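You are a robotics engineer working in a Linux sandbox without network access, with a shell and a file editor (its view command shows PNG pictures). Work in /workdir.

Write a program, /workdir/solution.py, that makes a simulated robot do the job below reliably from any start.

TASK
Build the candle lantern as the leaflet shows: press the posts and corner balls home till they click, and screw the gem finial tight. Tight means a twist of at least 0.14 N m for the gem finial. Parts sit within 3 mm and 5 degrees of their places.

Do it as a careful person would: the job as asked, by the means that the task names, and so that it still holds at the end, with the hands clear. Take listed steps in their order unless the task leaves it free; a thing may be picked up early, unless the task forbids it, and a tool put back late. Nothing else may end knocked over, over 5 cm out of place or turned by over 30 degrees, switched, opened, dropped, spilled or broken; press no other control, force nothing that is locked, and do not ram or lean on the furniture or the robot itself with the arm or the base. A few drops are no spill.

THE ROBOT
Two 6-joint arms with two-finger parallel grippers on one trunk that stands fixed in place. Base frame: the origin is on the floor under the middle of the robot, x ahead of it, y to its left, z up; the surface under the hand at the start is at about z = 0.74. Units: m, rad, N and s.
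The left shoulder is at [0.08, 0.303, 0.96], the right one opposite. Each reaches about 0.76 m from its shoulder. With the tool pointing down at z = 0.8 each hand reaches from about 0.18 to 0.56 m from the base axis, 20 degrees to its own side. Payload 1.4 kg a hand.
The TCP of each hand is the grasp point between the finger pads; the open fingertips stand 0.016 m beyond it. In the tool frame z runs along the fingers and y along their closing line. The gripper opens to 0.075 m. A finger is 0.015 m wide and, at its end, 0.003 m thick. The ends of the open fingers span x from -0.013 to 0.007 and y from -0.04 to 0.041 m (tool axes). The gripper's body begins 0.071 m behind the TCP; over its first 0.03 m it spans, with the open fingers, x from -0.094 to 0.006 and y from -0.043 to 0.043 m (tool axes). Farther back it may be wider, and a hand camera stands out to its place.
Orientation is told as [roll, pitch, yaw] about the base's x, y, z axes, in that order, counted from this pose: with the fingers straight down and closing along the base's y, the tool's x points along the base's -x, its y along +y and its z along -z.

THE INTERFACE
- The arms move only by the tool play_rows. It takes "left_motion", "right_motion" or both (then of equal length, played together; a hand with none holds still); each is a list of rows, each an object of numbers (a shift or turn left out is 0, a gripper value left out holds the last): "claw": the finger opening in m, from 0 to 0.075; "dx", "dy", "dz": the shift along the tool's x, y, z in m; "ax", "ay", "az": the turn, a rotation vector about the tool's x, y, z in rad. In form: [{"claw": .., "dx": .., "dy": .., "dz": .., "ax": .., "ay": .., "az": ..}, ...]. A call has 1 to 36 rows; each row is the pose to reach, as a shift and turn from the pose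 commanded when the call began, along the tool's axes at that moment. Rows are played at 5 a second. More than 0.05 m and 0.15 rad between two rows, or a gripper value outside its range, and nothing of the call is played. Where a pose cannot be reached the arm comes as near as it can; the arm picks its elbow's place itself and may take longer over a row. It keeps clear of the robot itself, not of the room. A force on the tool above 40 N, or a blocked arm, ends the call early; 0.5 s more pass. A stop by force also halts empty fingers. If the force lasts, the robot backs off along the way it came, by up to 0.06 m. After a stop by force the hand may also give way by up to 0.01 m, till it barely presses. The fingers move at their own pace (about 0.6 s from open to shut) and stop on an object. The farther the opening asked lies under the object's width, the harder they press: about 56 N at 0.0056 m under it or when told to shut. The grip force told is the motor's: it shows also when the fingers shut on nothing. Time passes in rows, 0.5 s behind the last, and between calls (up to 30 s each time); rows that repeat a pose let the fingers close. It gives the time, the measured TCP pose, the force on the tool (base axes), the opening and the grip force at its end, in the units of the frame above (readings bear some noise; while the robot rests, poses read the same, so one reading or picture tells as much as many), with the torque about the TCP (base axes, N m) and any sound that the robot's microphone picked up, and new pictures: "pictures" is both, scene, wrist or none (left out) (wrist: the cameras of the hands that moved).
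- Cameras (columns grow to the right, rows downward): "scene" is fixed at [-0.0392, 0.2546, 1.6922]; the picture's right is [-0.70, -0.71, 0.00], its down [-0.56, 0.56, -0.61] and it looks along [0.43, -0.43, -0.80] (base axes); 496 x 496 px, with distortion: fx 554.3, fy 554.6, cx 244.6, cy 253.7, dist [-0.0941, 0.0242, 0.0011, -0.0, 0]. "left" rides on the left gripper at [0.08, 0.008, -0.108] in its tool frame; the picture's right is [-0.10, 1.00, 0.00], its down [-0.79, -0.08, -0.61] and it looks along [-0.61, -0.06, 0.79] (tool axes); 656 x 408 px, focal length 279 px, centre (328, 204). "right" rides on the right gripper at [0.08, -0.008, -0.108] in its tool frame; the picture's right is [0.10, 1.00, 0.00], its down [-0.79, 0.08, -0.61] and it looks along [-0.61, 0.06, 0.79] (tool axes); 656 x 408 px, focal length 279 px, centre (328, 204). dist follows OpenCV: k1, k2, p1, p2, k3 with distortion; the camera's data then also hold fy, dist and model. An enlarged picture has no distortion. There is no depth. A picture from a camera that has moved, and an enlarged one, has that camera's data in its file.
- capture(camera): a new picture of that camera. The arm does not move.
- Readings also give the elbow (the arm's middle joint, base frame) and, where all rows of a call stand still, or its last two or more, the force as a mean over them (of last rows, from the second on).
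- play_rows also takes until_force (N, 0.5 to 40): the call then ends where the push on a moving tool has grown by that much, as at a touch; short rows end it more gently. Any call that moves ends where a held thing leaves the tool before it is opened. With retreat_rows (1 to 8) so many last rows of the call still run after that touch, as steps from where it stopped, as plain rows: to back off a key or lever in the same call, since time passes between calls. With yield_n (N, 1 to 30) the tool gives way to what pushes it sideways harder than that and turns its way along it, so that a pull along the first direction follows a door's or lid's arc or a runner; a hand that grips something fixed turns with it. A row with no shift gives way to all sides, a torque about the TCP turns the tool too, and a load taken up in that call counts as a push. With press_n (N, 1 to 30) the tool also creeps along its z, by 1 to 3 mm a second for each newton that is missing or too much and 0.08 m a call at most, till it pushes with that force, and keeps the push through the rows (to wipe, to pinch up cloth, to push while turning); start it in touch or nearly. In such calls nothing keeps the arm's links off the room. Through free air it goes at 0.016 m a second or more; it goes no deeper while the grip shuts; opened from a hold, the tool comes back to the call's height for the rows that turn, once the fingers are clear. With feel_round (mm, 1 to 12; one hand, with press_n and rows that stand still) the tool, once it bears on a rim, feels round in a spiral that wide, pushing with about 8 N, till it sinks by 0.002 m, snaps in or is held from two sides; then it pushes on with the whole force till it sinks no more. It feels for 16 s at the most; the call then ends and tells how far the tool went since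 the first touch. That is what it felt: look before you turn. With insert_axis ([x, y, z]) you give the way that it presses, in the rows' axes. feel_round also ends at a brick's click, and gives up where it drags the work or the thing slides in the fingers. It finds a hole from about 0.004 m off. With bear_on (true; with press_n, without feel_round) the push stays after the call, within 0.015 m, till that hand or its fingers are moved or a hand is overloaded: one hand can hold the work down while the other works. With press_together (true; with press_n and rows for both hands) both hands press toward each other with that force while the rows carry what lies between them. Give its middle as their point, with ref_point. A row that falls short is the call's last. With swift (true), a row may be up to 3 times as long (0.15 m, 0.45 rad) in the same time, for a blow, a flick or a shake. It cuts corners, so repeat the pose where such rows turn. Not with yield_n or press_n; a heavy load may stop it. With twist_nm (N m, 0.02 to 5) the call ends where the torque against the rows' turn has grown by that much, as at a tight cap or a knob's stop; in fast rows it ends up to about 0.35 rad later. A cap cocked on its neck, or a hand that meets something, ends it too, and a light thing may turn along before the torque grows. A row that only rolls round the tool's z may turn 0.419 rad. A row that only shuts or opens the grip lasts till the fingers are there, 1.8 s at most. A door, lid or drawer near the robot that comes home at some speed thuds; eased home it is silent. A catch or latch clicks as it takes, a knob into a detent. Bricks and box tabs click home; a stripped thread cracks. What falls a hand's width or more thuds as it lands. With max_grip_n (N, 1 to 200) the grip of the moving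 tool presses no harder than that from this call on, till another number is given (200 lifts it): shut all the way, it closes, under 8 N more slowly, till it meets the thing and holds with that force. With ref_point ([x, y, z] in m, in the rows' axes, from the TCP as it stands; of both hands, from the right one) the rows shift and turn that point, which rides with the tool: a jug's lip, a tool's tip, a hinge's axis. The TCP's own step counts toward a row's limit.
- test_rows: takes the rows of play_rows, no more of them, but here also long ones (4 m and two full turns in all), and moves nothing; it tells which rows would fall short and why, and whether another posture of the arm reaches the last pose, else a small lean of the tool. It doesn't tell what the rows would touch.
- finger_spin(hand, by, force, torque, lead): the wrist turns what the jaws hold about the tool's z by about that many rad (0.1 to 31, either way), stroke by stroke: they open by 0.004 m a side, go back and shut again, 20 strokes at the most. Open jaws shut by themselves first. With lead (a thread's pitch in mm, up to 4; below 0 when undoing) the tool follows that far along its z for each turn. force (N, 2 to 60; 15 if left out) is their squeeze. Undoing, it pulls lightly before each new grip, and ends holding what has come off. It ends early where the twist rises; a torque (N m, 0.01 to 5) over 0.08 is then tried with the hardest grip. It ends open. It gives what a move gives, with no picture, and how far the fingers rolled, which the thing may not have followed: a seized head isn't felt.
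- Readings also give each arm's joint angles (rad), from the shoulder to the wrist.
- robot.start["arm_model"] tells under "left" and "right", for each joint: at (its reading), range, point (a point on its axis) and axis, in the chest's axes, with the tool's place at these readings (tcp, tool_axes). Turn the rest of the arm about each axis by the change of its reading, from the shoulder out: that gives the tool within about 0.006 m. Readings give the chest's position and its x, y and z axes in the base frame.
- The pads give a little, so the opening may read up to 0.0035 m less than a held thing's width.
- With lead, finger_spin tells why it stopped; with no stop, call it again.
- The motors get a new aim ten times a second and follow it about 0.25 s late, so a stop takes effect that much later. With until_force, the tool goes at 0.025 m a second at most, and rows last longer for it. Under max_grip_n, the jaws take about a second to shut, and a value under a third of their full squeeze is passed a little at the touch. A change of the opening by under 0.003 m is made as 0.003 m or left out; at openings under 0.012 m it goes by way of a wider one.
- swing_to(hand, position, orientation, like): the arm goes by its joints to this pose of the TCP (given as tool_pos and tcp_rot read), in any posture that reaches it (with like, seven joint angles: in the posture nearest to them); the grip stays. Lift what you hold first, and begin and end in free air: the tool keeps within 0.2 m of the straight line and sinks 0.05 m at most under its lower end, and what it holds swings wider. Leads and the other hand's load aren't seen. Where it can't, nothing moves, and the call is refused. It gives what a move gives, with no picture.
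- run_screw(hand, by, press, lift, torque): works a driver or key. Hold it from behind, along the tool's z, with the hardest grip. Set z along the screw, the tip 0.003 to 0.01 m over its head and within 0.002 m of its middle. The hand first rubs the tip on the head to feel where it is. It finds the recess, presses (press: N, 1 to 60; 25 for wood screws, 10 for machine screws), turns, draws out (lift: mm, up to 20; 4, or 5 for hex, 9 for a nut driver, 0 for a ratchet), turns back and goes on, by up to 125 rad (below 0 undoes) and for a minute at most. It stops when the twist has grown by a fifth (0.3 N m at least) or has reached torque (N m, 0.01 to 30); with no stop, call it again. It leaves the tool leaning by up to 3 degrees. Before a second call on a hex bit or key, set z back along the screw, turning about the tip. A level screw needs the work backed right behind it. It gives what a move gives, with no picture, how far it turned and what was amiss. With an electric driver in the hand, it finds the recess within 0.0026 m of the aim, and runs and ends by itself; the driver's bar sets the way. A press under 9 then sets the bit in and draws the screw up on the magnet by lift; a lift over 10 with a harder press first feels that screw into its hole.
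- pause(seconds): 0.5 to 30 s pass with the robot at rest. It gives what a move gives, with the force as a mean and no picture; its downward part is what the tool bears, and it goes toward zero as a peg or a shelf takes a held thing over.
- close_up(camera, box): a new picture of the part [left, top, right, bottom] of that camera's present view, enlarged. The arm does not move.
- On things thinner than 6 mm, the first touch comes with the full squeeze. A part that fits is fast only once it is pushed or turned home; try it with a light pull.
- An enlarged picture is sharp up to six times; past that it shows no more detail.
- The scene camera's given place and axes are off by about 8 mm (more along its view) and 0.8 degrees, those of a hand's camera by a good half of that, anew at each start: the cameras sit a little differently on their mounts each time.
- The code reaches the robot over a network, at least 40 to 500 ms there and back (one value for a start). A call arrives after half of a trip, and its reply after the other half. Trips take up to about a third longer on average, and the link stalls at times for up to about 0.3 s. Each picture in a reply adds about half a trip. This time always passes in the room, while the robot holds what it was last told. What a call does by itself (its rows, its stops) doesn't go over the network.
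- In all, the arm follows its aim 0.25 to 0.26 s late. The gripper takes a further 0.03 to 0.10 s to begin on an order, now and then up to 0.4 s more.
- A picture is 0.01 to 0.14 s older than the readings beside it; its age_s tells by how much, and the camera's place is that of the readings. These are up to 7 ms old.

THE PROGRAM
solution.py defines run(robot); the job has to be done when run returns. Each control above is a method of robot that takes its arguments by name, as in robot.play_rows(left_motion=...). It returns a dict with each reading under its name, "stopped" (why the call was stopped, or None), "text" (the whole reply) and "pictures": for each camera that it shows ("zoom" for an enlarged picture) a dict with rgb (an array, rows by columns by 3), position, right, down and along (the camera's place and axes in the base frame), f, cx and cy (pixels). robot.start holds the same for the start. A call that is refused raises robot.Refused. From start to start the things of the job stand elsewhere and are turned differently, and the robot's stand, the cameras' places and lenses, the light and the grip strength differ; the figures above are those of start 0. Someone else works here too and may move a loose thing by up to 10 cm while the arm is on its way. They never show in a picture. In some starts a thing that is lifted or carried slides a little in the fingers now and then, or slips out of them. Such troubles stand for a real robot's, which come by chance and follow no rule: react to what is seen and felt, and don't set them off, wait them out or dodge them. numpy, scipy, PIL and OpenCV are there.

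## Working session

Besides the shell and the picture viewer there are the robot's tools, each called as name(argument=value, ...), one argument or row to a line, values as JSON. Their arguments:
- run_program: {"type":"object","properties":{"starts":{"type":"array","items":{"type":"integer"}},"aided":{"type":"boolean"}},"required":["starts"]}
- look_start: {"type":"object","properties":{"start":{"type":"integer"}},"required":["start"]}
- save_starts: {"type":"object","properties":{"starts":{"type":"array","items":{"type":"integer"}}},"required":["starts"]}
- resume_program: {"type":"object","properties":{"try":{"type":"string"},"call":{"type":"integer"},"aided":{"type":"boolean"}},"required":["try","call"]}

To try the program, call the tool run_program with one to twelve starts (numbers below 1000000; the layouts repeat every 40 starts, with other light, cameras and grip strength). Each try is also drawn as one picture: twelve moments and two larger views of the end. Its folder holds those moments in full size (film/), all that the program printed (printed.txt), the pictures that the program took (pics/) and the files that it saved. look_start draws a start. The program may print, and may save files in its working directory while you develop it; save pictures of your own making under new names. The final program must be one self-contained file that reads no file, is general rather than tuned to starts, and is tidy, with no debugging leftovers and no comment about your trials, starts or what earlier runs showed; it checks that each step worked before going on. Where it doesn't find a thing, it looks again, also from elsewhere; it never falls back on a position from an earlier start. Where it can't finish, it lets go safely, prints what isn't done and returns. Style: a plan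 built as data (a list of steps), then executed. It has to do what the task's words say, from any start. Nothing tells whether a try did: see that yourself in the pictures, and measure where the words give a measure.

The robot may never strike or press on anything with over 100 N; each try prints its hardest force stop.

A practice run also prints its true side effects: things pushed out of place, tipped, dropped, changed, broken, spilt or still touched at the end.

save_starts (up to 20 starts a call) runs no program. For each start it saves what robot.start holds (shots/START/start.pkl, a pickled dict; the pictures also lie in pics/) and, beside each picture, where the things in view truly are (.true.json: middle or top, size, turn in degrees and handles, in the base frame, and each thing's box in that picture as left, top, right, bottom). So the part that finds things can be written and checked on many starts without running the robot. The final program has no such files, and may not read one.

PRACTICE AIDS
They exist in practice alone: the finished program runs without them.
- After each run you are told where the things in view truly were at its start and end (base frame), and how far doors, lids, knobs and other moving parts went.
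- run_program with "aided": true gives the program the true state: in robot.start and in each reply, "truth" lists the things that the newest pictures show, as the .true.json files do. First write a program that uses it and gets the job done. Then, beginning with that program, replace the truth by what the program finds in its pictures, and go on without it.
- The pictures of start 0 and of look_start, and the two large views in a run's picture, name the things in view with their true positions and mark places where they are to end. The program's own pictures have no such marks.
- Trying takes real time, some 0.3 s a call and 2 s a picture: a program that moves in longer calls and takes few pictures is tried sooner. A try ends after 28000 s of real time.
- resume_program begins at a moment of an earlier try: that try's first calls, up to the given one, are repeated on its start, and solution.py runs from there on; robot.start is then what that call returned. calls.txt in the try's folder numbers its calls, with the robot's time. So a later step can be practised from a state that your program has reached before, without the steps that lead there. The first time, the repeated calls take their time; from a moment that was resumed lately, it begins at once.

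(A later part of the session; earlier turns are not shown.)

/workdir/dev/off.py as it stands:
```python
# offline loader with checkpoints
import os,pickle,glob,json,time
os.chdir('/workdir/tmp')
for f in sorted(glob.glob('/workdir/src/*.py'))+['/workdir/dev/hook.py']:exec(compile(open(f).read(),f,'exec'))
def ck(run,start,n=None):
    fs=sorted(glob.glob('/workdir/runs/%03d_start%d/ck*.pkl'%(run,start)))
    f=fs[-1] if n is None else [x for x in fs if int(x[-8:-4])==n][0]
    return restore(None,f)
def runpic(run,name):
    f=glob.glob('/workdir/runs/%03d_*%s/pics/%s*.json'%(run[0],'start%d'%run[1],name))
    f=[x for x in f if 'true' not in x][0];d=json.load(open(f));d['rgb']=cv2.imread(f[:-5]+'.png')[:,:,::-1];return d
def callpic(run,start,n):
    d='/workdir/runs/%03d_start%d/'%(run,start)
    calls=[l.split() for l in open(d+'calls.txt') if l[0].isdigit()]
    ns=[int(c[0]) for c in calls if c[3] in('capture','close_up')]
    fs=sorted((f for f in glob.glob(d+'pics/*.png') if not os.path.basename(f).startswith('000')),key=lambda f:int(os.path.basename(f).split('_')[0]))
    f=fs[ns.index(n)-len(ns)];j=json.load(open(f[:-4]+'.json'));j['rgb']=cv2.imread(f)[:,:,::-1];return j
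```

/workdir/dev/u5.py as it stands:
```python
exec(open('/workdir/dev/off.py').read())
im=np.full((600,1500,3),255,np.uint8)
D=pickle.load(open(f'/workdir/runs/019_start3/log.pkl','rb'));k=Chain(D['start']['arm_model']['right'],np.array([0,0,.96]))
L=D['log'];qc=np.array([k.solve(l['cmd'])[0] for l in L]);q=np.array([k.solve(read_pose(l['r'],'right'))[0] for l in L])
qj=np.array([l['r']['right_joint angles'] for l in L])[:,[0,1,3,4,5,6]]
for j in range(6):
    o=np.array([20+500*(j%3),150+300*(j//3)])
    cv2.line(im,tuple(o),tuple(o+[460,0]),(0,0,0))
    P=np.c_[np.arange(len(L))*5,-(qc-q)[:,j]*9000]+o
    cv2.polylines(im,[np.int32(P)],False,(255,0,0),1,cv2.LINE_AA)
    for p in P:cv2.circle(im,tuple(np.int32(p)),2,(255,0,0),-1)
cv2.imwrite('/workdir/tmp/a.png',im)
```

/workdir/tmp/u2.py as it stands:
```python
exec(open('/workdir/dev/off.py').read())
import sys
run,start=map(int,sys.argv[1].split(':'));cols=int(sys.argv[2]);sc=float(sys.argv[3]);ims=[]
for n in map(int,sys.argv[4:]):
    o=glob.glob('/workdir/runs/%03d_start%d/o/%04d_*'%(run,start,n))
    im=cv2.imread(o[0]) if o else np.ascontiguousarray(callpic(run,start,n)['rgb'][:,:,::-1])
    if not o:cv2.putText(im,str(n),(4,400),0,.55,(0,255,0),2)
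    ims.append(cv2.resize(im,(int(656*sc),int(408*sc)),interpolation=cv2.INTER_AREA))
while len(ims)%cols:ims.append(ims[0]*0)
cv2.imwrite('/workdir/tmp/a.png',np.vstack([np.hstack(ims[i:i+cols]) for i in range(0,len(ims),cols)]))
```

```bash
cd /workdir && sed -n 1,300p src/k_skills.py
```

```text
# ---------------------------------------------------------------------------
# Handling the parts
# ---------------------------------------------------------------------------

class Fitting:
    """A part in a hand and the seat that it is to go into; the bodies that guide it or show the way, how well it must
    be lined up, and the forces to try for pressing it home."""

    def __init__(self, arm, mate, seat, guides=(), within=MM, pushes=()):
        self.arm, self.part, self.mate, self.seat = arm, arm.held, mate, seat
        self.guides, self.within, self.pushes = guides, within, pushes
        self.entry = SLOT_DEPTH if mate.kind is RACK else self.part.kind.entry
        self.viewers, self.watched = [arm], False

    def tool(self, height, aside=(0, 0)):
        """The tool pose that has the part so high over its seat."""
        return pose(np.r_[aside, height]) @ self.mate.pose() @ self.seat @ inv(self.part.T)

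    def miss(self):
        """How far the part is from its seat, as shift and turn."""
        return gap(self.part.pose(), self.mate.pose() @ self.seat)

    def point(self):
        return self.part.T[:3, 3]

    def landmarks(self, viewer):
        """The guides for a camera to look at, the nearest first; the holder's sees only those beside the seat."""
        guides = [guide for guide in self.guides if viewer is not self.arm or np.linalg.norm((guide.T - self.seat)[:2, 3]) < 0.08]
        return sorted(guides, key=lambda guide: np.linalg.norm(gap(guide.pose(), viewer.camera.pose())[:3]))

    def doubt(self):
        """The deviation of the sideways miss."""
        return math.sqrt(np.linalg.eigvalsh(self.arm.belief.relation(self.part, self.mate)[1][:2, :2])[-1])


class Handler(Station):
    def steer(self, arm, goal, point=(0, 0, 0), within=(1, 1, 2), stride=8 * MM, hop=0):
        """Brings the tool to a pose in free air, till a point that rides with it is within so many mm of its place, and
        tells how far off it is. With a hop it comes from above, so that the joints need not reverse to go on down."""
        aim = goal
        for attempt in range(4):
            if arm.glide(aim, stride, [raised(aim, hop)] if hop else []):
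                raise Trouble(f"the {arm.name} hand was stopped ({arm.reply['stopped']})")
            miss = moved(goal, point) - moved(arm.pose(), point)
            close = np.abs(miss) < np.array(within) * MM
            if close.all() or np.linalg.norm(miss) > (8 if attempt else 13) * MM:
                break
            aim = pose(-miss * np.where(close, 1, 0.15)) @ goal
        return miss

    def approach(self, arm, part, grasp, gape):
        """Comes up to a part with open fingers, looking on the way."""
        planned, far, axis = part.pose() @ grasp, standoff(part.kind, grasp), part.pose()[:3, 2]
        self.travel(arm, backed(far)(planned), min(part.kind.width + gape, WIDEST))
        if part.parent is self.rack:
            self.look(arm, [self.rack])
        for distance in (far - 14 * MM, 0):
            seen = self.look(arm, [part], [arm])[part]
            shift = gap(part.pose() @ grasp, planned)
            if not seen and part.parent not in self.arms:
                arm.glide(backed(far)(planned))
                self.lose(part)
            if part.kind is BALL and np.linalg.norm(shift[3:]) > 5 * DEG and abs(axis @ part.pose()[:3, 2]) > 0.7:
                grasp = inv(part.pose()) @ pose(part.pose()[:3, 3], planned[:3, :3]) @ pose(-BALL.pad)
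                shift = gap(part.pose() @ grasp, planned)
            if np.linalg.norm(shift[:3]) > 15 * MM or np.linalg.norm(shift[3:]) > 14 * DEG:
                arm.glide(backed(far)(planned))
                raise Trouble(f"the {part.name} lies otherwise than it seemed")
            within = (1.5, 1.5, 7) if distance else (0.8, 0.8, 1) if part.parent in self.arms else (1.2, 1.2, 1.5)
            miss = self.steer(arm, backed(distance)(part.pose() @ grasp), within=within)
        if np.linalg.norm(miss) > 5 * MM or miss @ planned[:3, 2] > max(2.5 * MM, FINGER[0, 0] * MM - part.kind.pad[2] - 4 * MM):
            arm.glide(backed(far)(planned))
            raise Trouble(f"the fingers do not get round the {part.name}")
        return grasp

    def close(self, arm, part, grasp, askew=False):
        """Shuts the fingers on a part, which they centre and square up between them; lightly, if they come askew."""
        kind = part.kind
        widest = (part.parent.opening if part.parent in self.arms else kind.width) + (10 if askew else 1) * MM
        arm.grip(0, LIGHT_GRIP if askew else FULL_GRIP)
        if not kind.narrowest < arm.opening < widest:
            arm.grip(kind.width + GAPE)
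            arm.glide(backed(standoff(kind, grasp))(arm.pose()))
            part.loosen(4 * part.play)
            raise Trouble(f"the fingers did not get hold of the {part.name}")
        pinch = grasp @ pose(kind.pad)
        step = gap(inv(arm.pose()) @ part.pose() @ pinch, pose(kind.pad)) * (1, 0, 1, kind is BALL, 1, kind is BALL)
        T = nudged(pose(kind.pad), step) @ inv(pinch)
        lever = carry(pose(kind.pad), T)
        cov, play = (lever @ spread(np.array(shifts) * MM, np.array(turns) * DEG) @ lever.T for shifts, turns in (
            ((1.2, 0.3, 1.2), (8, 8, 8) if kind is BALL else (1, 2.5, 1)), ((1.5, 0.2, 1.5), (0.7, 3, 0.7))))
        part.put(arm, T, cov, play)
        arm.held = part

    def check_hold(self, arm, viewer=None):
        """Looks at what the hand holds: it may have slid in the fingers, or out of them; a pane may have swung round."""
        part, viewer = arm.held, viewer or arm
        part.loosen(0.05 * part.play)
        if arm.opening < 0.75 * part.kind.narrowest:
            self.lose(part)
        if self.look(viewer, [part])[part] is False:
            part.loosen(16 * part.play)
            held, pad = part.T, pose(part.kind.pad)
            for swing in (0, 15, -15, 30, -30) if part.kind.deep and viewer is not arm else (0,):
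                part.T = pad @ pose(R=turn(Y * swing * DEG)) @ inv(pad) @ held
                if self.look(viewer, [part], strict=bool(swing))[part]:
                    return
            part.T = held

    def pick(self, arm, part, grasp, gape, slant):
        """A part that is taken askew swings into line with the fingers as it comes free."""
        kind = part.kind
        height = max(0.035, kind.entry + HOVER) if part.parent is self.plinth else 0.035
        grasp = kind.slanted(self.approach(arm, part, kind.slanted(grasp, slant), gape), -slant)
        self.close(arm, part, grasp, bool(slant))
        arm.glide(raised(arm.pose(), height), 6 * MM)
        if slant:
            arm.grip(None)
            part.loosen(part.play)
        self.check_hold(arm)

    def let_go(self, arm):
        """Opens the fingers and draws the hand back from the part, in a way that the arm can go."""
        part = arm.held
        distance, arm.held = standoff(part.kind, inv(part.T)), None
        arm.grip(part.kind.width + SLACK)
        start = arm.pose()
        for way in (UP - start[:3, 2], UP, -start[:3, 2]):
            arm.glide(pose(unit(way) * distance) @ start, 8 * MM)
            if np.linalg.norm(gap(arm.pose(), start)[:3]) > 0.7 * distance:
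                break

    def lower(self, fitting, height, aside, push=7):
        """Takes the part down to a height over its seat, or till it bears even a push; tells how high it then is."""
        arm = fitting.arm
        for _ in range(20):
            before = fitting.miss()[2]
            goal = max(height, before - np.clip(12 * arm.give(fitting.point()), 10 * MM, 24 * MM))
            arm.glide(fitting.tool(goal, aside), 5 * MM, touching=True)
            if goal == height or before - fitting.miss()[2] < 3 * MM:
                break
        for force in sorted({min(push, 9 * MM / arm.give(fitting.point())), push}):
            if fitting.miss()[2] > height + 3 * MM:
                arm.press(force, fitting.point())
        log("DOWN", fitting.miss() / U)
        return fitting.miss()[2]

    def ways_down(self, arm, places):
        """Choices for setting the held part down at one of the (pose, further cost) pairs, turned in any way."""
        room, part, choices = self.room(), arm.held, []
        for place, further in places:
            turned = np.array([swivelled(k * 15 * DEG, moved(place, part.kind.middle)) @ place
                               for k in range(1 if part.kind is PLINTH else 24)])
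            costs = place_costs(room, arm, part.kind, turned, inv(part.T)[None])[:, 0] + further
            choices += [Choice(cost, arm, [raised(T, 0.03) @ inv(part.T), T @ inv(part.T)], T) for cost, T in zip(costs, turned)]
        return choices

    def put_down(self, arm, choices=None):
        """Sets the held part on free ground: unless told where, as it rests best if the hand allows, else as nearly so
        as the hand can come from above."""
        part, kind, room = arm.held, arm.held.kind, self.room()
        attitudes = [kind.rests[0], *(tool_pose((0, 0, 0), 0, tilt) @ part.T for tilt in (-0.7, 0, 0.7))]
        choices = choices or self.ways_down(arm, [(place, 15 * (2 - T[2, :3] @ attitudes[0][2, :3]) * (T is not attitudes[0]))
                                                  for T in attitudes for place in stands(room, [arm], self.front, kind, T)])
        choice = self.choose(choices)
        if not choice:
            raise Trouble(f"there is no place to put the {part.name} down")
        self.travel(arm, choice.tools[0])
        self.check_hold(arm)
        fitting = Fitting(arm, self.belief, choice.details)
        self.steer(arm, fitting.tool(14 * MM), fitting.point(), (4, 4, 4))
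        if abs(self.lower(fitting, -10 * MM, (0, 0), 0)) < 12 * MM:
            part.expect(self.belief, nudged(part.pose(), fitting.miss() * (0, 0, -1, 0, 0, 0)), [1, 1, 1.5 * MM, 1, 1, 1])
        there = pose(fitting.miss()[:3] * (1, 1, 0)) @ fitting.seat
        self.let_go(arm)
        part.put(self.belief, there, *((2 * ON_TABLE, ON_TABLE) if kind in FLAT else (spread(3 * MM, 4 * DEG), LOOSE)))
        return self.look(arm, [part])[part] or self.lose(part)

    def meet(self, giver, options, costs):
        """Brings the held part to where the other hand can come to one of the options, and tells which."""
        choice = self.choose(meetings(self.room(), giver, self.other(giver), options, costs, self.rng), 10)
        if not choice:
            raise Trouble(f"the hands cannot meet at the {giver.held.name}")
        self.travel(giver, choice.tools[0])
        self.check_hold(giver)
        return choice.details

    def offers(self, giver, values):
        """The grasps in which the other hand could take the held part, and the cost of going on in that way."""
        part, kind = giver.held, giver.held.kind
        square = yawed(0 if kind.spins else math.atan2(*part.T[1, :2]))
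        options = (inv(square) @ kind.turns[:, None] @ kind.grasps).reshape(-1, 4, 4)
        costs = np.tile(values + awkwardness(kind) + HAND_OVER, len(kind.turns))
        usable = costs < NEVER
        costs[usable] += crowding(kind, inv(part.T), options[usable])
        return options, costs

    def hand_over(self, giver, options, costs):
        """Passes the held part to the other hand."""
        taker, part, kind = self.other(giver), giver.held, giver.held.kind
        grasp = self.meet(giver, options, costs)
        grasp = self.approach(taker, part, grasp, GAPE)
        distance = standoff(kind, inv(part.T))
        self.close(taker, part, grasp)
        giver.held = None
        giver.grip(kind.width + GAPE)
        giver.glide(backed(distance)(giver.pose()), 8 * MM)
        self.look(giver, [part])
        self.check_hold(taker)

    def inspect(self, arm):
        """Shows the underside of the held part to the other hand's camera."""
        viewer, part = self.other(arm), arm.held
        ways = itertools.product(np.arange(0, 2 * math.pi, 0.5), (0.45, 0.65))
        options = np.array([backed(0.04)(tool_pose((0, 0, 0), yaw, math.pi - tilt)) for yaw, tilt in ways])
        option = self.meet(arm, options, crowding(part.kind, inv(part.T), options))
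        self.travel(viewer, part.pose() @ option, 30 * MM)
        self.look(viewer, [part])
        if unsure(part):
            if len(self.shunned) % 3 == 2:
                self.put_down(arm)
            raise Trouble(f"the hole of the {part.name} does not show")

    def routes(self, kind, seat, without, roundabout=True):
        """For each arm and grasp, the cost of getting a part into its seat from there; roundabout, also by way of the
        table or the other hand. Gives also the places on the table, each with the cost of going on from there."""
        room, places = self.room(without=without), []
        own = values = {arm: place_costs(room, arm, kind, seat @ kind.turns, kind.grasps, kind.entry + SPARE).min(0)
                        for arm in self.arms}
        if roundabout:
            for place in stands(room, self.arms, self.front, kind, np.eye(4)) if kind.stands and kind is not PLINTH else ():
                places.append((place, REGRASP + min((pick_costs(room, arm, kind, place) + own[arm]).min() for arm in self.arms)))
            for arm, (place, further) in itertools.product(self.arms, places):
                own[arm] = np.minimum(own[arm], place_costs(room, arm, kind, place @ kind.turns, kind.grasps).min(0) + further)
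            for _ in range(2):
                values = {arm: np.minimum(own[arm], (pair_costs(kind) + values[self.other(arm)]).min(1)) for arm in self.arms}
        return values, places

    def fetch(self, parts, seat):
        """Picks up the one of the parts that is easiest to bring into the seat."""
        kind = parts[0].kind
        for part in parts:
            self.settle(part)
        for roundabout, gapes, slants, leeway, most in (
                (False, [GAPE], kind.slants, 0, REGRASP + 6), (True, [GAPE], kind.slants, 0, 30),
                (True, [GAPE, SLACK], kind.slants, 0, NEVER), (True, [GAPE, SLACK], {*kind.slants, -10, 10}, 3 * MM, NEVER)):
            values, choices = self.routes(kind, seat, parts, roundabout)[0], []
            for part in parts:
                room, T = self.room(without=[part]), part.pose()
                room.leeway = leeway
                for arm, gape, slant in itertools.product(self.arms, gapes, slants):
                    costs = pick_costs(room, arm, kind, T, gape, slant) + np.minimum(values[arm], 60) + 3 * (gape < GAPE)
                    for k, g in zip(*cheapest(costs, 150, most)):
                        grasp = kind.turns[k] @ kind.grasps[g]
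                        tool = T @ kind.slanted(grasp, slant)
                        choices.append(Choice(costs[k, g], arm, [backed(standoff(kind, grasp))(tool), tool],
                                              (part, grasp, gape, slant)))
            choice = self.choose(choices)
            if choice:
                log("FETCH", choice.details[0].name, choice.arm.name, "cost %.1f" % choice.cost, "tilt %.0f" % (math.acos(-choice.tools[1][2, 2]) / DEG), choice.details[1][:3, 3] / MM, "slant", choice.details[3])
                return self.pick(choice.arm, *choice.details)
        self.lose(parts[0], "is where no hand can take it")

    def regrasp(self, arm, seat, direct):
        """Passes the held part on, or stands it on the table, if that costs less than going to the seat as it is held."""
        values, places = self.routes(arm.held.kind, seat, ())
        options, costs = self.offers(arm, values[self.other(arm)])
        ways = self.ways_down(arm, places)
        down = min([way.cost for way in ways], default=NEVER)
        log("REGRASP direct %.1f down %.1f over %.1f" % (direct, down, costs.min()), arm.held.T[:3, 2])
        if direct <= min(down, costs.min(), NEVER - 1):
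            return False
        if costs.min() < min(down, NEVER):
            self.hand_over(arm, options, costs)
        else:
            self.put_down(arm, ways if down < NEVER else None)
        return True


# ---------------------------------------------------------------------------
# Putting the lantern together
# ---------------------------------------------------------------------------

THREAD, PITCH = 6 * MM, 1 * MM      # of the stud that takes the finial
DOUBT = 1.0 * MM                    # beyond this, one camera does not tell well enough how a part stands to its seat
TWIST = 0.17                        # N m; tight is 0.14


class Builder(Handler):
    def __init__(self, robot):
        super().__init__(robot)
        self.seated, self.clicked, self.targets, self.bearing, self.resisted = {}, set(), [], 4.0, False

    def watch(self, fitting):
        """Has the free hand's camera look on from the side; tells whether it has newly come to do so."""
        arm, part, entry = fitting.arm, fitting.part, fitting.entry
        if fitting.watched:
            return False
```

```bash
cd /workdir && sed -n 300,570p src/k_skills.py; cat src/l_plan.py
```

```text
            return False
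        fitting.watched = True
        viewer = self.other(arm)
        points = np.vstack([moved(fitting.tool(height) @ part.T, skin(part.kind)[:8]) for height in (entry + 6 * MM, entry / 2)])
        rooms = [self.room(viewer, other_at=fitting.tool(height)) for height in (entry + HOVER, 0)]
        facing = part.pose()[:3, 1] if part.kind.deep else unit(arm.pose()[:3, 1] * (1, 1, 0))
        screens = [arm, *(body for body in self.seated.values() if body.kind.deep and body.parent)]
        for T in lookouts(rooms, viewer, points, facing, [(screen.shape, screen.pose()) for screen in screens], self.rng):
            if viewer.reaches([T]):
                self.travel(viewer, T, None if viewer.opening < 20 * MM else 14 * MM)
                self.aim = arm.chain, arm.pose()
                if arm.reaches([fitting.tool(entry / 2), fitting.tool(-4 * MM)]):
                    fitting.viewers.append(viewer)
                    return True
        self.park(viewer)
        return False

    def survey(self, fitting):
        """Looks how the held part stands to its seat; tells whether the seat is still there."""
        mate, seen = fitting.mate, []
        self.check_hold(fitting.arm)
        for viewer in fitting.viewers:
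            seen.append(self.look(viewer, [mate], *([guide] for guide in fitting.landmarks(viewer)))[mate])
            if viewer is not fitting.arm and fitting.miss()[2] > 0.8 * fitting.entry:
                self.check_hold(fitting.arm, viewer)
            elif viewer is not fitting.arm:
                self.look(viewer, [fitting.part])
        return any(seen) or False not in seen

    def line_up(self, fitting, aside):
        """Brings the part just over its seat, by eye."""
        arm, within = fitting.arm, 0.7 * fitting.within / MM
        for attempt in range(4):
            there = self.survey(fitting)
            if not (there and fitting.doubt() < DOUBT) and self.watch(fitting):
                there = self.survey(fitting)
            if not there:
                arm.glide(raised(arm.pose(), 0.02))
                self.lose(fitting.mate.root())
            miss = fitting.miss() - np.r_[aside, fitting.entry, 0, 0, 0]
            log("ALIGN", miss / U, "doubt %.2f" % (fitting.doubt() / MM))
            if fitting.doubt() > 2 * DOUBT:
                raise Trouble(f"no camera shows the seat for the {fitting.part.name}")
            if np.linalg.norm(miss[:2]) > 20 * MM:
                raise Trouble(f"the seat for the {fitting.part.name} has moved")
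            if attempt and np.linalg.norm(miss[:2]) < fitting.within and np.linalg.norm(miss[3:]) < 1.2 * DEG:
                return
            self.steer(arm, fitting.tool(fitting.entry + 6 * MM, aside), fitting.point(), (within, within, 4), 5 * MM, 9 * MM)
        if np.linalg.norm(fitting.miss()[3:]) > 3 * DEG or np.linalg.norm(fitting.miss()[:2] - aside) > 3 * fitting.within:
            raise Trouble(f"the arm does not bring the {fitting.part.name} into line with its seat")

    def insert(self, fitting):
        """Takes the part into the mouth of its seat, trying a little aside where it stands on the rim."""
        entry = fitting.entry
        for attempt in range(7):
            aside = turn(UP * 2.4 * attempt)[:2, 0] * min(max(attempt - 2, 0), 3) * 0.6 * MM
            if fitting.guides and fitting.part.kind.deep or attempt == 2:
                self.watch(fitting)
            self.line_up(fitting, aside)
            height = self.lower(fitting, max(entry - 9 * MM, -2 * MM), aside)
            if height < max(entry - 3.5 * MM, entry / 2) and np.linalg.norm(fitting.miss()[:2]) < 7 * MM:
                return
            self.survey(fitting)
            fitting.arm.glide(fitting.tool(entry + 12 * MM), 5 * MM)
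        raise Trouble(f"the {fitting.part.name} does not go in")

    def set_in(self, fitting):
        """Takes the part all the way down, and presses it home if it is one that clicks."""
        arm, kind, entry = fitting.arm, fitting.part.kind, fitting.entry
        for height in (0.6 * entry, 0.2 * entry, -2 * MM, -2 * MM) if kind.deep else (-2 * MM,):
            if fitting.miss()[2] > max(height, 0) + 2 * MM:
                if kind.deep:
                    self.survey(fitting)
                self.lower(fitting, height, fitting.miss()[:2] * (not kind.deep))
        for force in fitting.pushes:
            if not arm.clicked and fitting.miss()[2] < 6 * MM and force * arm.give(fitting.point()) < 0.06:
                arm.press(force, fitting.point())
                log("PUSHED", force, fitting.miss() / U, arm.clicked)
        self.survey(fitting)
        log("IN", fitting.miss() / U)
        if not arm.clicked and fitting.miss()[2] > (entry / 4 if kind.deep else 4.8 * MM if fitting.pushes else 2.8 * MM):
            fitting.part.loosen(spread(0, 8 * DEG) if kind is BALL else fitting.part.play)
            raise Trouble(f"the {fitting.part.name} does not go home")
        if kind is FINIAL:
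            arm.swivel(-FIRST_TURN, 0.1, self.bearing, fitting.point(), TWIST)
            fitting.seat = fitting.seat @ yawed(fitting.miss()[5])

    def release(self, fitting, fast):
        """Lets the part go and looks whether it sits in its seat, unless it is fast there."""
        arm, part, mate = fitting.arm, fitting.part, fitting.mate
        self.let_go(arm)
        part.put(mate, fitting.seat, IN_SEAT if fast else spread(1.2 * MM, 1.5 * DEG), IN_SEAT)
        mate.root().loosen(0.1 * ON_TABLE)
        seen = [self.look(viewer, [mate], [part])[part] for viewer in fitting.viewers]
        log("SEATED", seen, fitting.miss() / U)
        if not any(seen) and not fast:
            self.lose(part)
        if not fast and (np.linalg.norm(fitting.miss()[:3]) > 4.5 * MM or tilt_of(inv(fitting.seat) @ part.T) > 7 * DEG):
            raise Trouble(f"the {part.name} does not sit in its seat")
        part.expect(mate, fitting.seat, [0.5 * MM] * 3 + [DEG, DEG, 1 if part.kind is FINIAL else DEG])

    def ways_in(self, arm, mate, seats, *details):
        """Choices for bringing the held part into one of the seats, turned in any way that fits."""
        kind = arm.held.kind
        fittings = [Fitting(arm, mate, seat @ T, *details) for seat in seats for T in kind.turns]
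        places, entry = mate.pose() @ np.array([fitting.seat for fitting in fittings]), fittings[0].entry
        costs = place_costs(self.room(), arm, kind, places, inv(arm.held.T)[None], entry)[:, 0]
        log("PLACE costs", np.sort(costs)[:3])
        return [Choice(cost, arm, [fitting.tool(entry + HOVER), fitting.tool(0)], fitting) for cost, fitting in zip(costs, fittings)]

    def place(self, choice):
        """Brings the held part into its seat in the chosen way, and lets it go."""
        arm, fitting = choice.arm, choice.details
        self.travel(arm, choice.tools[0])
        arm.clicked = False
        try:
            self.insert(fitting)
            self.set_in(fitting)
        except (Trouble, self.robot.Refused):
            if not (arm.held and arm.clicked):
                arm.glide(raised(arm.pose(), max(0, choice.tools[0][2, 3] - arm.pose()[2, 3])), 6 * MM)
                raise
        if arm.clicked:
            self.clicked.add(fitting.part)
        self.release(fitting, fitting.part in self.clicked or fitting.part.kind.deep and fitting.miss()[2] < 5 * MM)

    def put_down(self, arm, choices=None):
        """A pane does not stand by itself: it goes back into a free slot of the rack, a near one if it can."""
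        if arm.held.kind.deep and self.rack.parent:
            taken = [body.T[:3, 3] for body in self.located() if body.parent is self.rack]
            slots = [slot for slot in PANE_SLOTS if all(np.linalg.norm(slot[:3, 3] - at) > 0.02 for at in taken)]
            choice = self.choose([way._replace(cost=way.cost + 40 * way.details.seat[0, 3] + 5)
                                  for way in self.ways_in(arm, self.rack, slots)])
            if choice:
                return self.place(choice)
        super().put_down(arm, choices)

    def fit_in(self, step, mate, seat):
        """One move towards getting a part into a seat; tells whether it is in."""
        kind, there = step.kind, mate.pose() @ seat
        arm = self.holder()
        if not arm:
            loose = [body for body in self.located() if body.kind is kind and body not in self.seated.values()]
            self.fetch([body for body in loose if body.parent is mate] or loose, there)
            return False
        self.check_hold(arm)
        guides = [body for body in self.located() if body.parent is mate and body.kind is step.guide]
        part, ways = arm.held, self.ways_in(arm, mate, [seat], guides, step.within, step.pushes)
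        direct = min(way.cost for way in ways)
        if direct > REGRASP + 3 and self.regrasp(arm, there, direct):
            return False
        if kind is BALL and unsure(part):
            self.inspect(arm)
            log("INSPECT", arm.held.T[:3, 2])
            return False
        choice = self.choose(ways)
        if not choice:
            self.regrasp(arm, there, NEVER)
            raise Trouble(f"the {part.name} cannot be brought to its seat as it was held")
        self.place(choice)
        self.seated[step.name] = part
        return True

    def press_home(self, step):
        """Presses with the fingertips on a part that sits in its seat, till it clicks."""
        part = self.seated[step.name]
        top = UP * part.kind.corners[:, 2].max()
        choice = self.choose([choice for arm in self.arms for choice in pokes(self.room(), arm, moved(part.pose(), top))])
        if not choice:
            raise Trouble(f"no hand can press on the {part.name}")
        arm, tool = choice.arm, pose(R=choice.tools[1][:3, :3]) @ pose(-FINGERTIP)
        self.travel(arm, choice.tools[0], TIPS)
        for height in (16 * MM, 5 * MM):
            if self.look(arm, [part.parent], [part])[part] is False:
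                del self.seated[step.name]
                self.lose(part)
            self.steer(arm, pose(moved(part.pose(), top) + UP * height) @ tool, FINGERTIP, (0.8, 0.8, 4), 5 * MM, 9 * MM)
        arm.clicked = False
        arm.glide(pose(moved(part.pose(), top) - UP * 3 * MM) @ tool, 4 * MM, touching=True)
        for force in step.pushes[1:]:
            if not arm.clicked:
                arm.press(force, FINGERTIP)
                log("POKED", force, (moved(arm.pose(), FINGERTIP) - moved(part.pose(), top)) / MM, arm.clicked)
        arm.glide(raised(arm.pose(), 0.03), 6 * MM)
        arm.grip(14 * MM)
        if not arm.clicked:
            del self.seated[step.name]
            raise Trouble(f"the {part.name} does not click")
        self.clicked.add(part)

    def assemble(self, step):
        """One move towards having a part in its seat, and clicked home if it is one that clicks."""
        if step.name not in self.seated:
            self.fit_in(step, self.bodies[step.mate], step.seat)
        elif step.pushes:
            self.press_home(step)
        return step.name in self.seated and (not step.pushes or self.seated[step.name] in self.clicked)

    def tighten(self, step):
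        """One stroke on the finial; tells whether it is down on the roof and tight."""
        finial, roof = self.bodies["finial"], self.bodies[step.mate]
        if finial.parent is not roof:
            self.seated = {name: part for name, part in self.seated.items() if part is not finial}
            self.fit_in(step, roof, raised(step.seat, THREAD))
            return False
        room = self.room(without=[finial])
        choice = self.choose([choice for arm in self.arms for choice in strokes(room, arm, finial)])
        if not choice:
            raise Trouble("no hand can turn the finial")
        grasp, angle = choice.details
        self.close(choice.arm, finial, self.approach(choice.arm, finial, grasp, GAPE))
        fitting = Fitting(choice.arm, roof, step.seat)
        tight = self.turn_down(fitting, angle)
        fitting.seat = raised(step.seat, np.clip(fitting.miss()[2], 0, THREAD)) @ yawed(fitting.miss()[5])
        self.release(fitting, True)
        return tight

    def turn_down(self, fitting, angle):
        """Turns the held finial. Near the end it goes in short pieces, and bears harder if the lantern goes along.
        It is tight when it is down, has met the twist, and meets it again as soon as it is turned on."""
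        arm, roof = fitting.arm, fitting.mate
        while angle > 20 * DEG:
            free = (fitting.miss()[2] - 0.9 * MM) / PITCH * 2 * math.pi
            piece, before = min(angle, max(free, 45 * DEG)), roof.pose()
            met, turned = arm.swivel(-piece, 0.12 if free > piece / 2 else 0.06, self.bearing, fitting.point(), TWIST)
            self.plinth.loosen(spread(0, (0, 0, 4 * DEG)))
            self.look(arm, [fitting.part], [roof])
            log("TURNED", met, turned / DEG, fitting.miss() / U, "roof %.1f" % (gap(roof.pose(), before)[5] / DEG), arm.clicked)
            angle += turned
            again, self.resisted = self.resisted, met
            if met and again and abs(turned) < 15 * DEG:
                return fitting.miss()[2] < 1.2 * MM
            if gap(roof.pose(), before)[5] < -6 * DEG:
                self.bearing = min(self.bearing + 6, 22)
        return False

    def work_place(self):
        """The place for the plinth at which upright hands reach over the whole lantern with most ease."""
        here = pose(self.plinth.pose()[:3, 3] * (1, 1, 0) + TABLE * UP, yawed(yaw_of(self.plinth.pose()))[:3, :3])
        moves = np.array([(0, 0, 0)] + list(itertools.product(np.arange(0.31, 0.46, 0.01) - here[0, 3],
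                                                              np.arange(-0.1, 0.101, 0.01), np.arange(-2, 3) * 12 * DEG)))
        places = np.array([nudged(here, np.r_[x, y, 0, 0, 0, yaw]) for x, y, yaw in moves])
        foot = np.array(list(itertools.product(*[np.linspace(-0.07, 0.07, 8)] * 2, (0,))))
        ground = self.room(without=[self.plinth]).heights(foot @ places[:, :3, :3].transpose(0, 2, 1) + places[:, None, :3, 3])
        overhang = self.front - (foot @ places[:, 0, :3].T + places[:, 0, 3]).min(0)
        taken = (ground[..., 4].max(1) > TABLE + MM) | (overhang > 0)
        costs = np.where(taken, NEVER, 5 + 25 * np.linalg.norm(moves * (1, 1, 0.1), axis=1))
        costs[0] = 0
        costs += 12 * (np.abs(places[:, 0, :2]).max(1) < math.cos(38 * DEG))
        for kind, seat in HIGH_SEATS:
            tools = places[:, None] @ raised(seat, kind.entry + HOVER) @ kind.turns @ tool_pose((0, 0, kind.top))
            source = next(body for body in self.located() if body.kind is kind).pose()[:3, 3]
            costs += np.min([np.minimum(0.012 / np.maximum(arm.chain.solve(tools)[1].max(1), 0.001) ** 2, 25)
                             + 3 * (np.linalg.norm((source - arm.chain.base)[:2]) > 0.47) for arm in self.arms], axis=0)
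        log("WORK PLACE", moves[costs.argmin()], "cost %.1f, staying %.1f" % (costs.min(), costs[0]))
        return places[costs.argmin()] if costs.argmin() else None

    def bring_near(self, step):
        """Moves the plinth only if the hands would not reach well over it where it stands. The side that then faces
        away from the robot is the lantern's back."""
        arm = self.holder()
        if arm:
            self.put_down(arm, self.ways_down(arm, self.targets))
        elif (target := self.work_place()) is not None:
            self.targets = [(target, 0), (self.plinth.pose(), 30)]
            self.fetch([self.plinth], target)
            return False
        self.plinth.T = max((self.plinth.T @ pose(R=R) for R in QUARTERS), key=lambda T: T[0, 0])
        return True


# ---------------------------------------------------------------------------
# The plan
# ---------------------------------------------------------------------------

Step = collections.namedtuple("Step", "name skill kind mate seat within pushes guide", defaults=(None, None, None, MM, (), None))


def seat_at(x, y, z, quarter=0):
    return pose(np.array([x, y, z]) * MM, QUARTERS[quarter])


FAR_TO_NEAR = {"far left": (1, 1), "far right": (1, -1), "near left": (-1, 1), "near right": (-1, -1)}
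PLAN = [
    Step("arms calibrated", Builder.calibrate),
    Step("plinth within reach", Builder.bring_near),
    Step("cup in the ring", Builder.assemble, CUP, "plinth", seat_at(0, 0, 20)),
    Step("candle in the cup", Builder.assemble, CANDLE, "cup", seat_at(0, 0, 4)),
    *(Step(f"{corner} post", Builder.assemble, POST, "plinth", seat_at(50 * x, 50 * y, 20), pushes=(18, 26, 32))
      for corner, (x, y) in FAR_TO_NEAR.items()),
    Step("mirror pane at the back", Builder.assemble, MIRROR, "plinth", seat_at(50, 0, 20, 1), guide=POST),
    Step("left lattice pane", Builder.assemble, PANE, "plinth", seat_at(0, 50, 20), guide=POST),
    Step("right lattice pane", Builder.assemble, PANE, "plinth", seat_at(0, -50, 20), guide=POST),
    Step("front lattice pane", Builder.assemble, PANE, "plinth", seat_at(-50, 0, 20, 1), guide=POST),
    Step("top frame", Builder.assemble, FRAME, "plinth", seat_at(0, 0, 120), guide=POST),
    *(Step(f"{corner} ball", Builder.assemble, BALL, "frame", seat_at(53 * x, 53 * y, 22.3), pushes=(12, 20, 28))
      for corner, (x, y) in FAR_TO_NEAR.items()),
    Step("roof", Builder.assemble, ROOF, "frame", seat_at(0, 0, 14.3)),
    Step("gem finial on its stud", Builder.assemble, FINIAL, "roof", raised(seat_at(0, 0, 37.5), THREAD), 0.7 * MM),
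    Step("gem finial screwed tight", Builder.tighten, FINIAL, "roof", seat_at(0, 0, 37.5), 0.7 * MM),
]
HIGH_SEATS = [(step.kind, step.seat) for step in PLAN if step.kind in (MIRROR, PANE)] + [(FINIAL, seat_at(0, 0, 178))]
MOVES, SETBACKS = 70, 12    # the most that one step may take


def carry_out(builder, step):
    """Works on a step until it reports that it is done; after a setback it looks again and goes on from there."""
    setbacks, builder.shunned = [], []
    for _ in range(MOVES):
        missing = builder.missing()
        try:
            builder.search(missing)
            if step.skill(builder, step):
                return
        except (Trouble, builder.robot.Refused) as trouble:
            log("TROUBLE", step.name, ":", trouble)
            setbacks += [str(trouble)] * (4 if builder.missing() and missing else 1)
            builder.shunned += [builder.aim] if builder.aim else []
            if len(setbacks) >= SETBACKS:
                break
    raise Trouble(setbacks[-1] if setbacks else "it does not come to an end")


def withdraw(builder):
    """Puts down what the hands hold and takes them away from the work."""
    for arm in builder.arms * 2:
        try:
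            if arm.held:
                builder.put_down(arm)
            builder.park(arm)
        except (Trouble, builder.robot.Refused) as trouble:
            print(f"While clearing the {arm.name} hand: {trouble}.")


def run(robot):
    builder = Builder(robot)
    left = list(PLAN)
    try:
        while left:
            carry_out(builder, left[0])
            left.pop(0)
    except Trouble as trouble:
        print(f"Stopped at '{left[0].name}': {trouble}.")
    withdraw(builder)
    print("Not done: " + "; ".join(step.name for step in left) + "." if left else "The lantern is built.")
```

```bash
cd /workdir && cat tmp/u5.py; python tmp/u2.py 47:133 3 0.65 802 793 850 861 873 898 2>&1 | tail -3
```

```text
import re,glob,numpy as np
v=[]
for f in glob.glob('/workdir/runs/04[236]_start*/log.txt'):
    L=[l for l in open(f) if re.search(r'ALIGN|DOWN|\] IN |TROUBLE',l)]
    for a,b,c in zip(L,L[1:],L[2:]):
        if 'ALIGN' in a and 'DOWN' in b and 'ALIGN' not in c:
            x=np.array(re.search(r'DOWN \[(.*?)\]',b)[1].split(),float);v.append(np.hypot(*x[:2]))
            if v[-1]>4.5:print(f[14:27],b.strip()[:90])
print(len(v),np.percentile(v,[50,90,99]))
```

View /workdir/tmp/a.png

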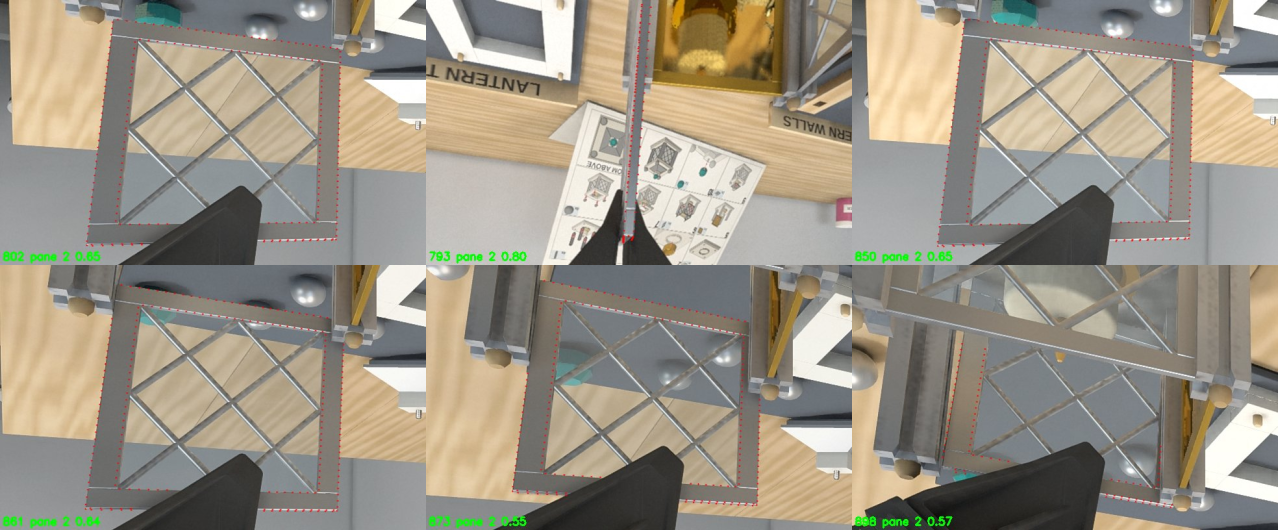

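```bash
cd /workdir && python tmp/u2.py 47:133 3 0.65 796 798 799 800 801 815 2>&1 | tail -3; sed -n 1,60p src/c_parts.py | head -5; grep -n "POST\b\|PANE\b\|MIRROR" src/c_parts.py
```

```text
# ---------------------------------------------------------------------------
# The kit (mm; each part's z is up as it sits in the lantern)
# ---------------------------------------------------------------------------
184:POST = Kind(post_shape(), 4, GREY, ((90, 9),), 18, [(0, 0, 78, 0), (0, 0, 89, 1), (0, 0, 45, 3)], 8, 10)
185:MIRROR, PANE = (Kind(pane_shape(), 2, tint, ((90, 1.5, 90),), 3, PANE_PINCHES, 10, 98, core=PANE_BORDER,
198:FULL_RACK = Kind(functools.reduce(lambda shape, hole: shape.add(POST.shape, hole), POST_HOLES, rack_shape()), 1, SLATE,
```

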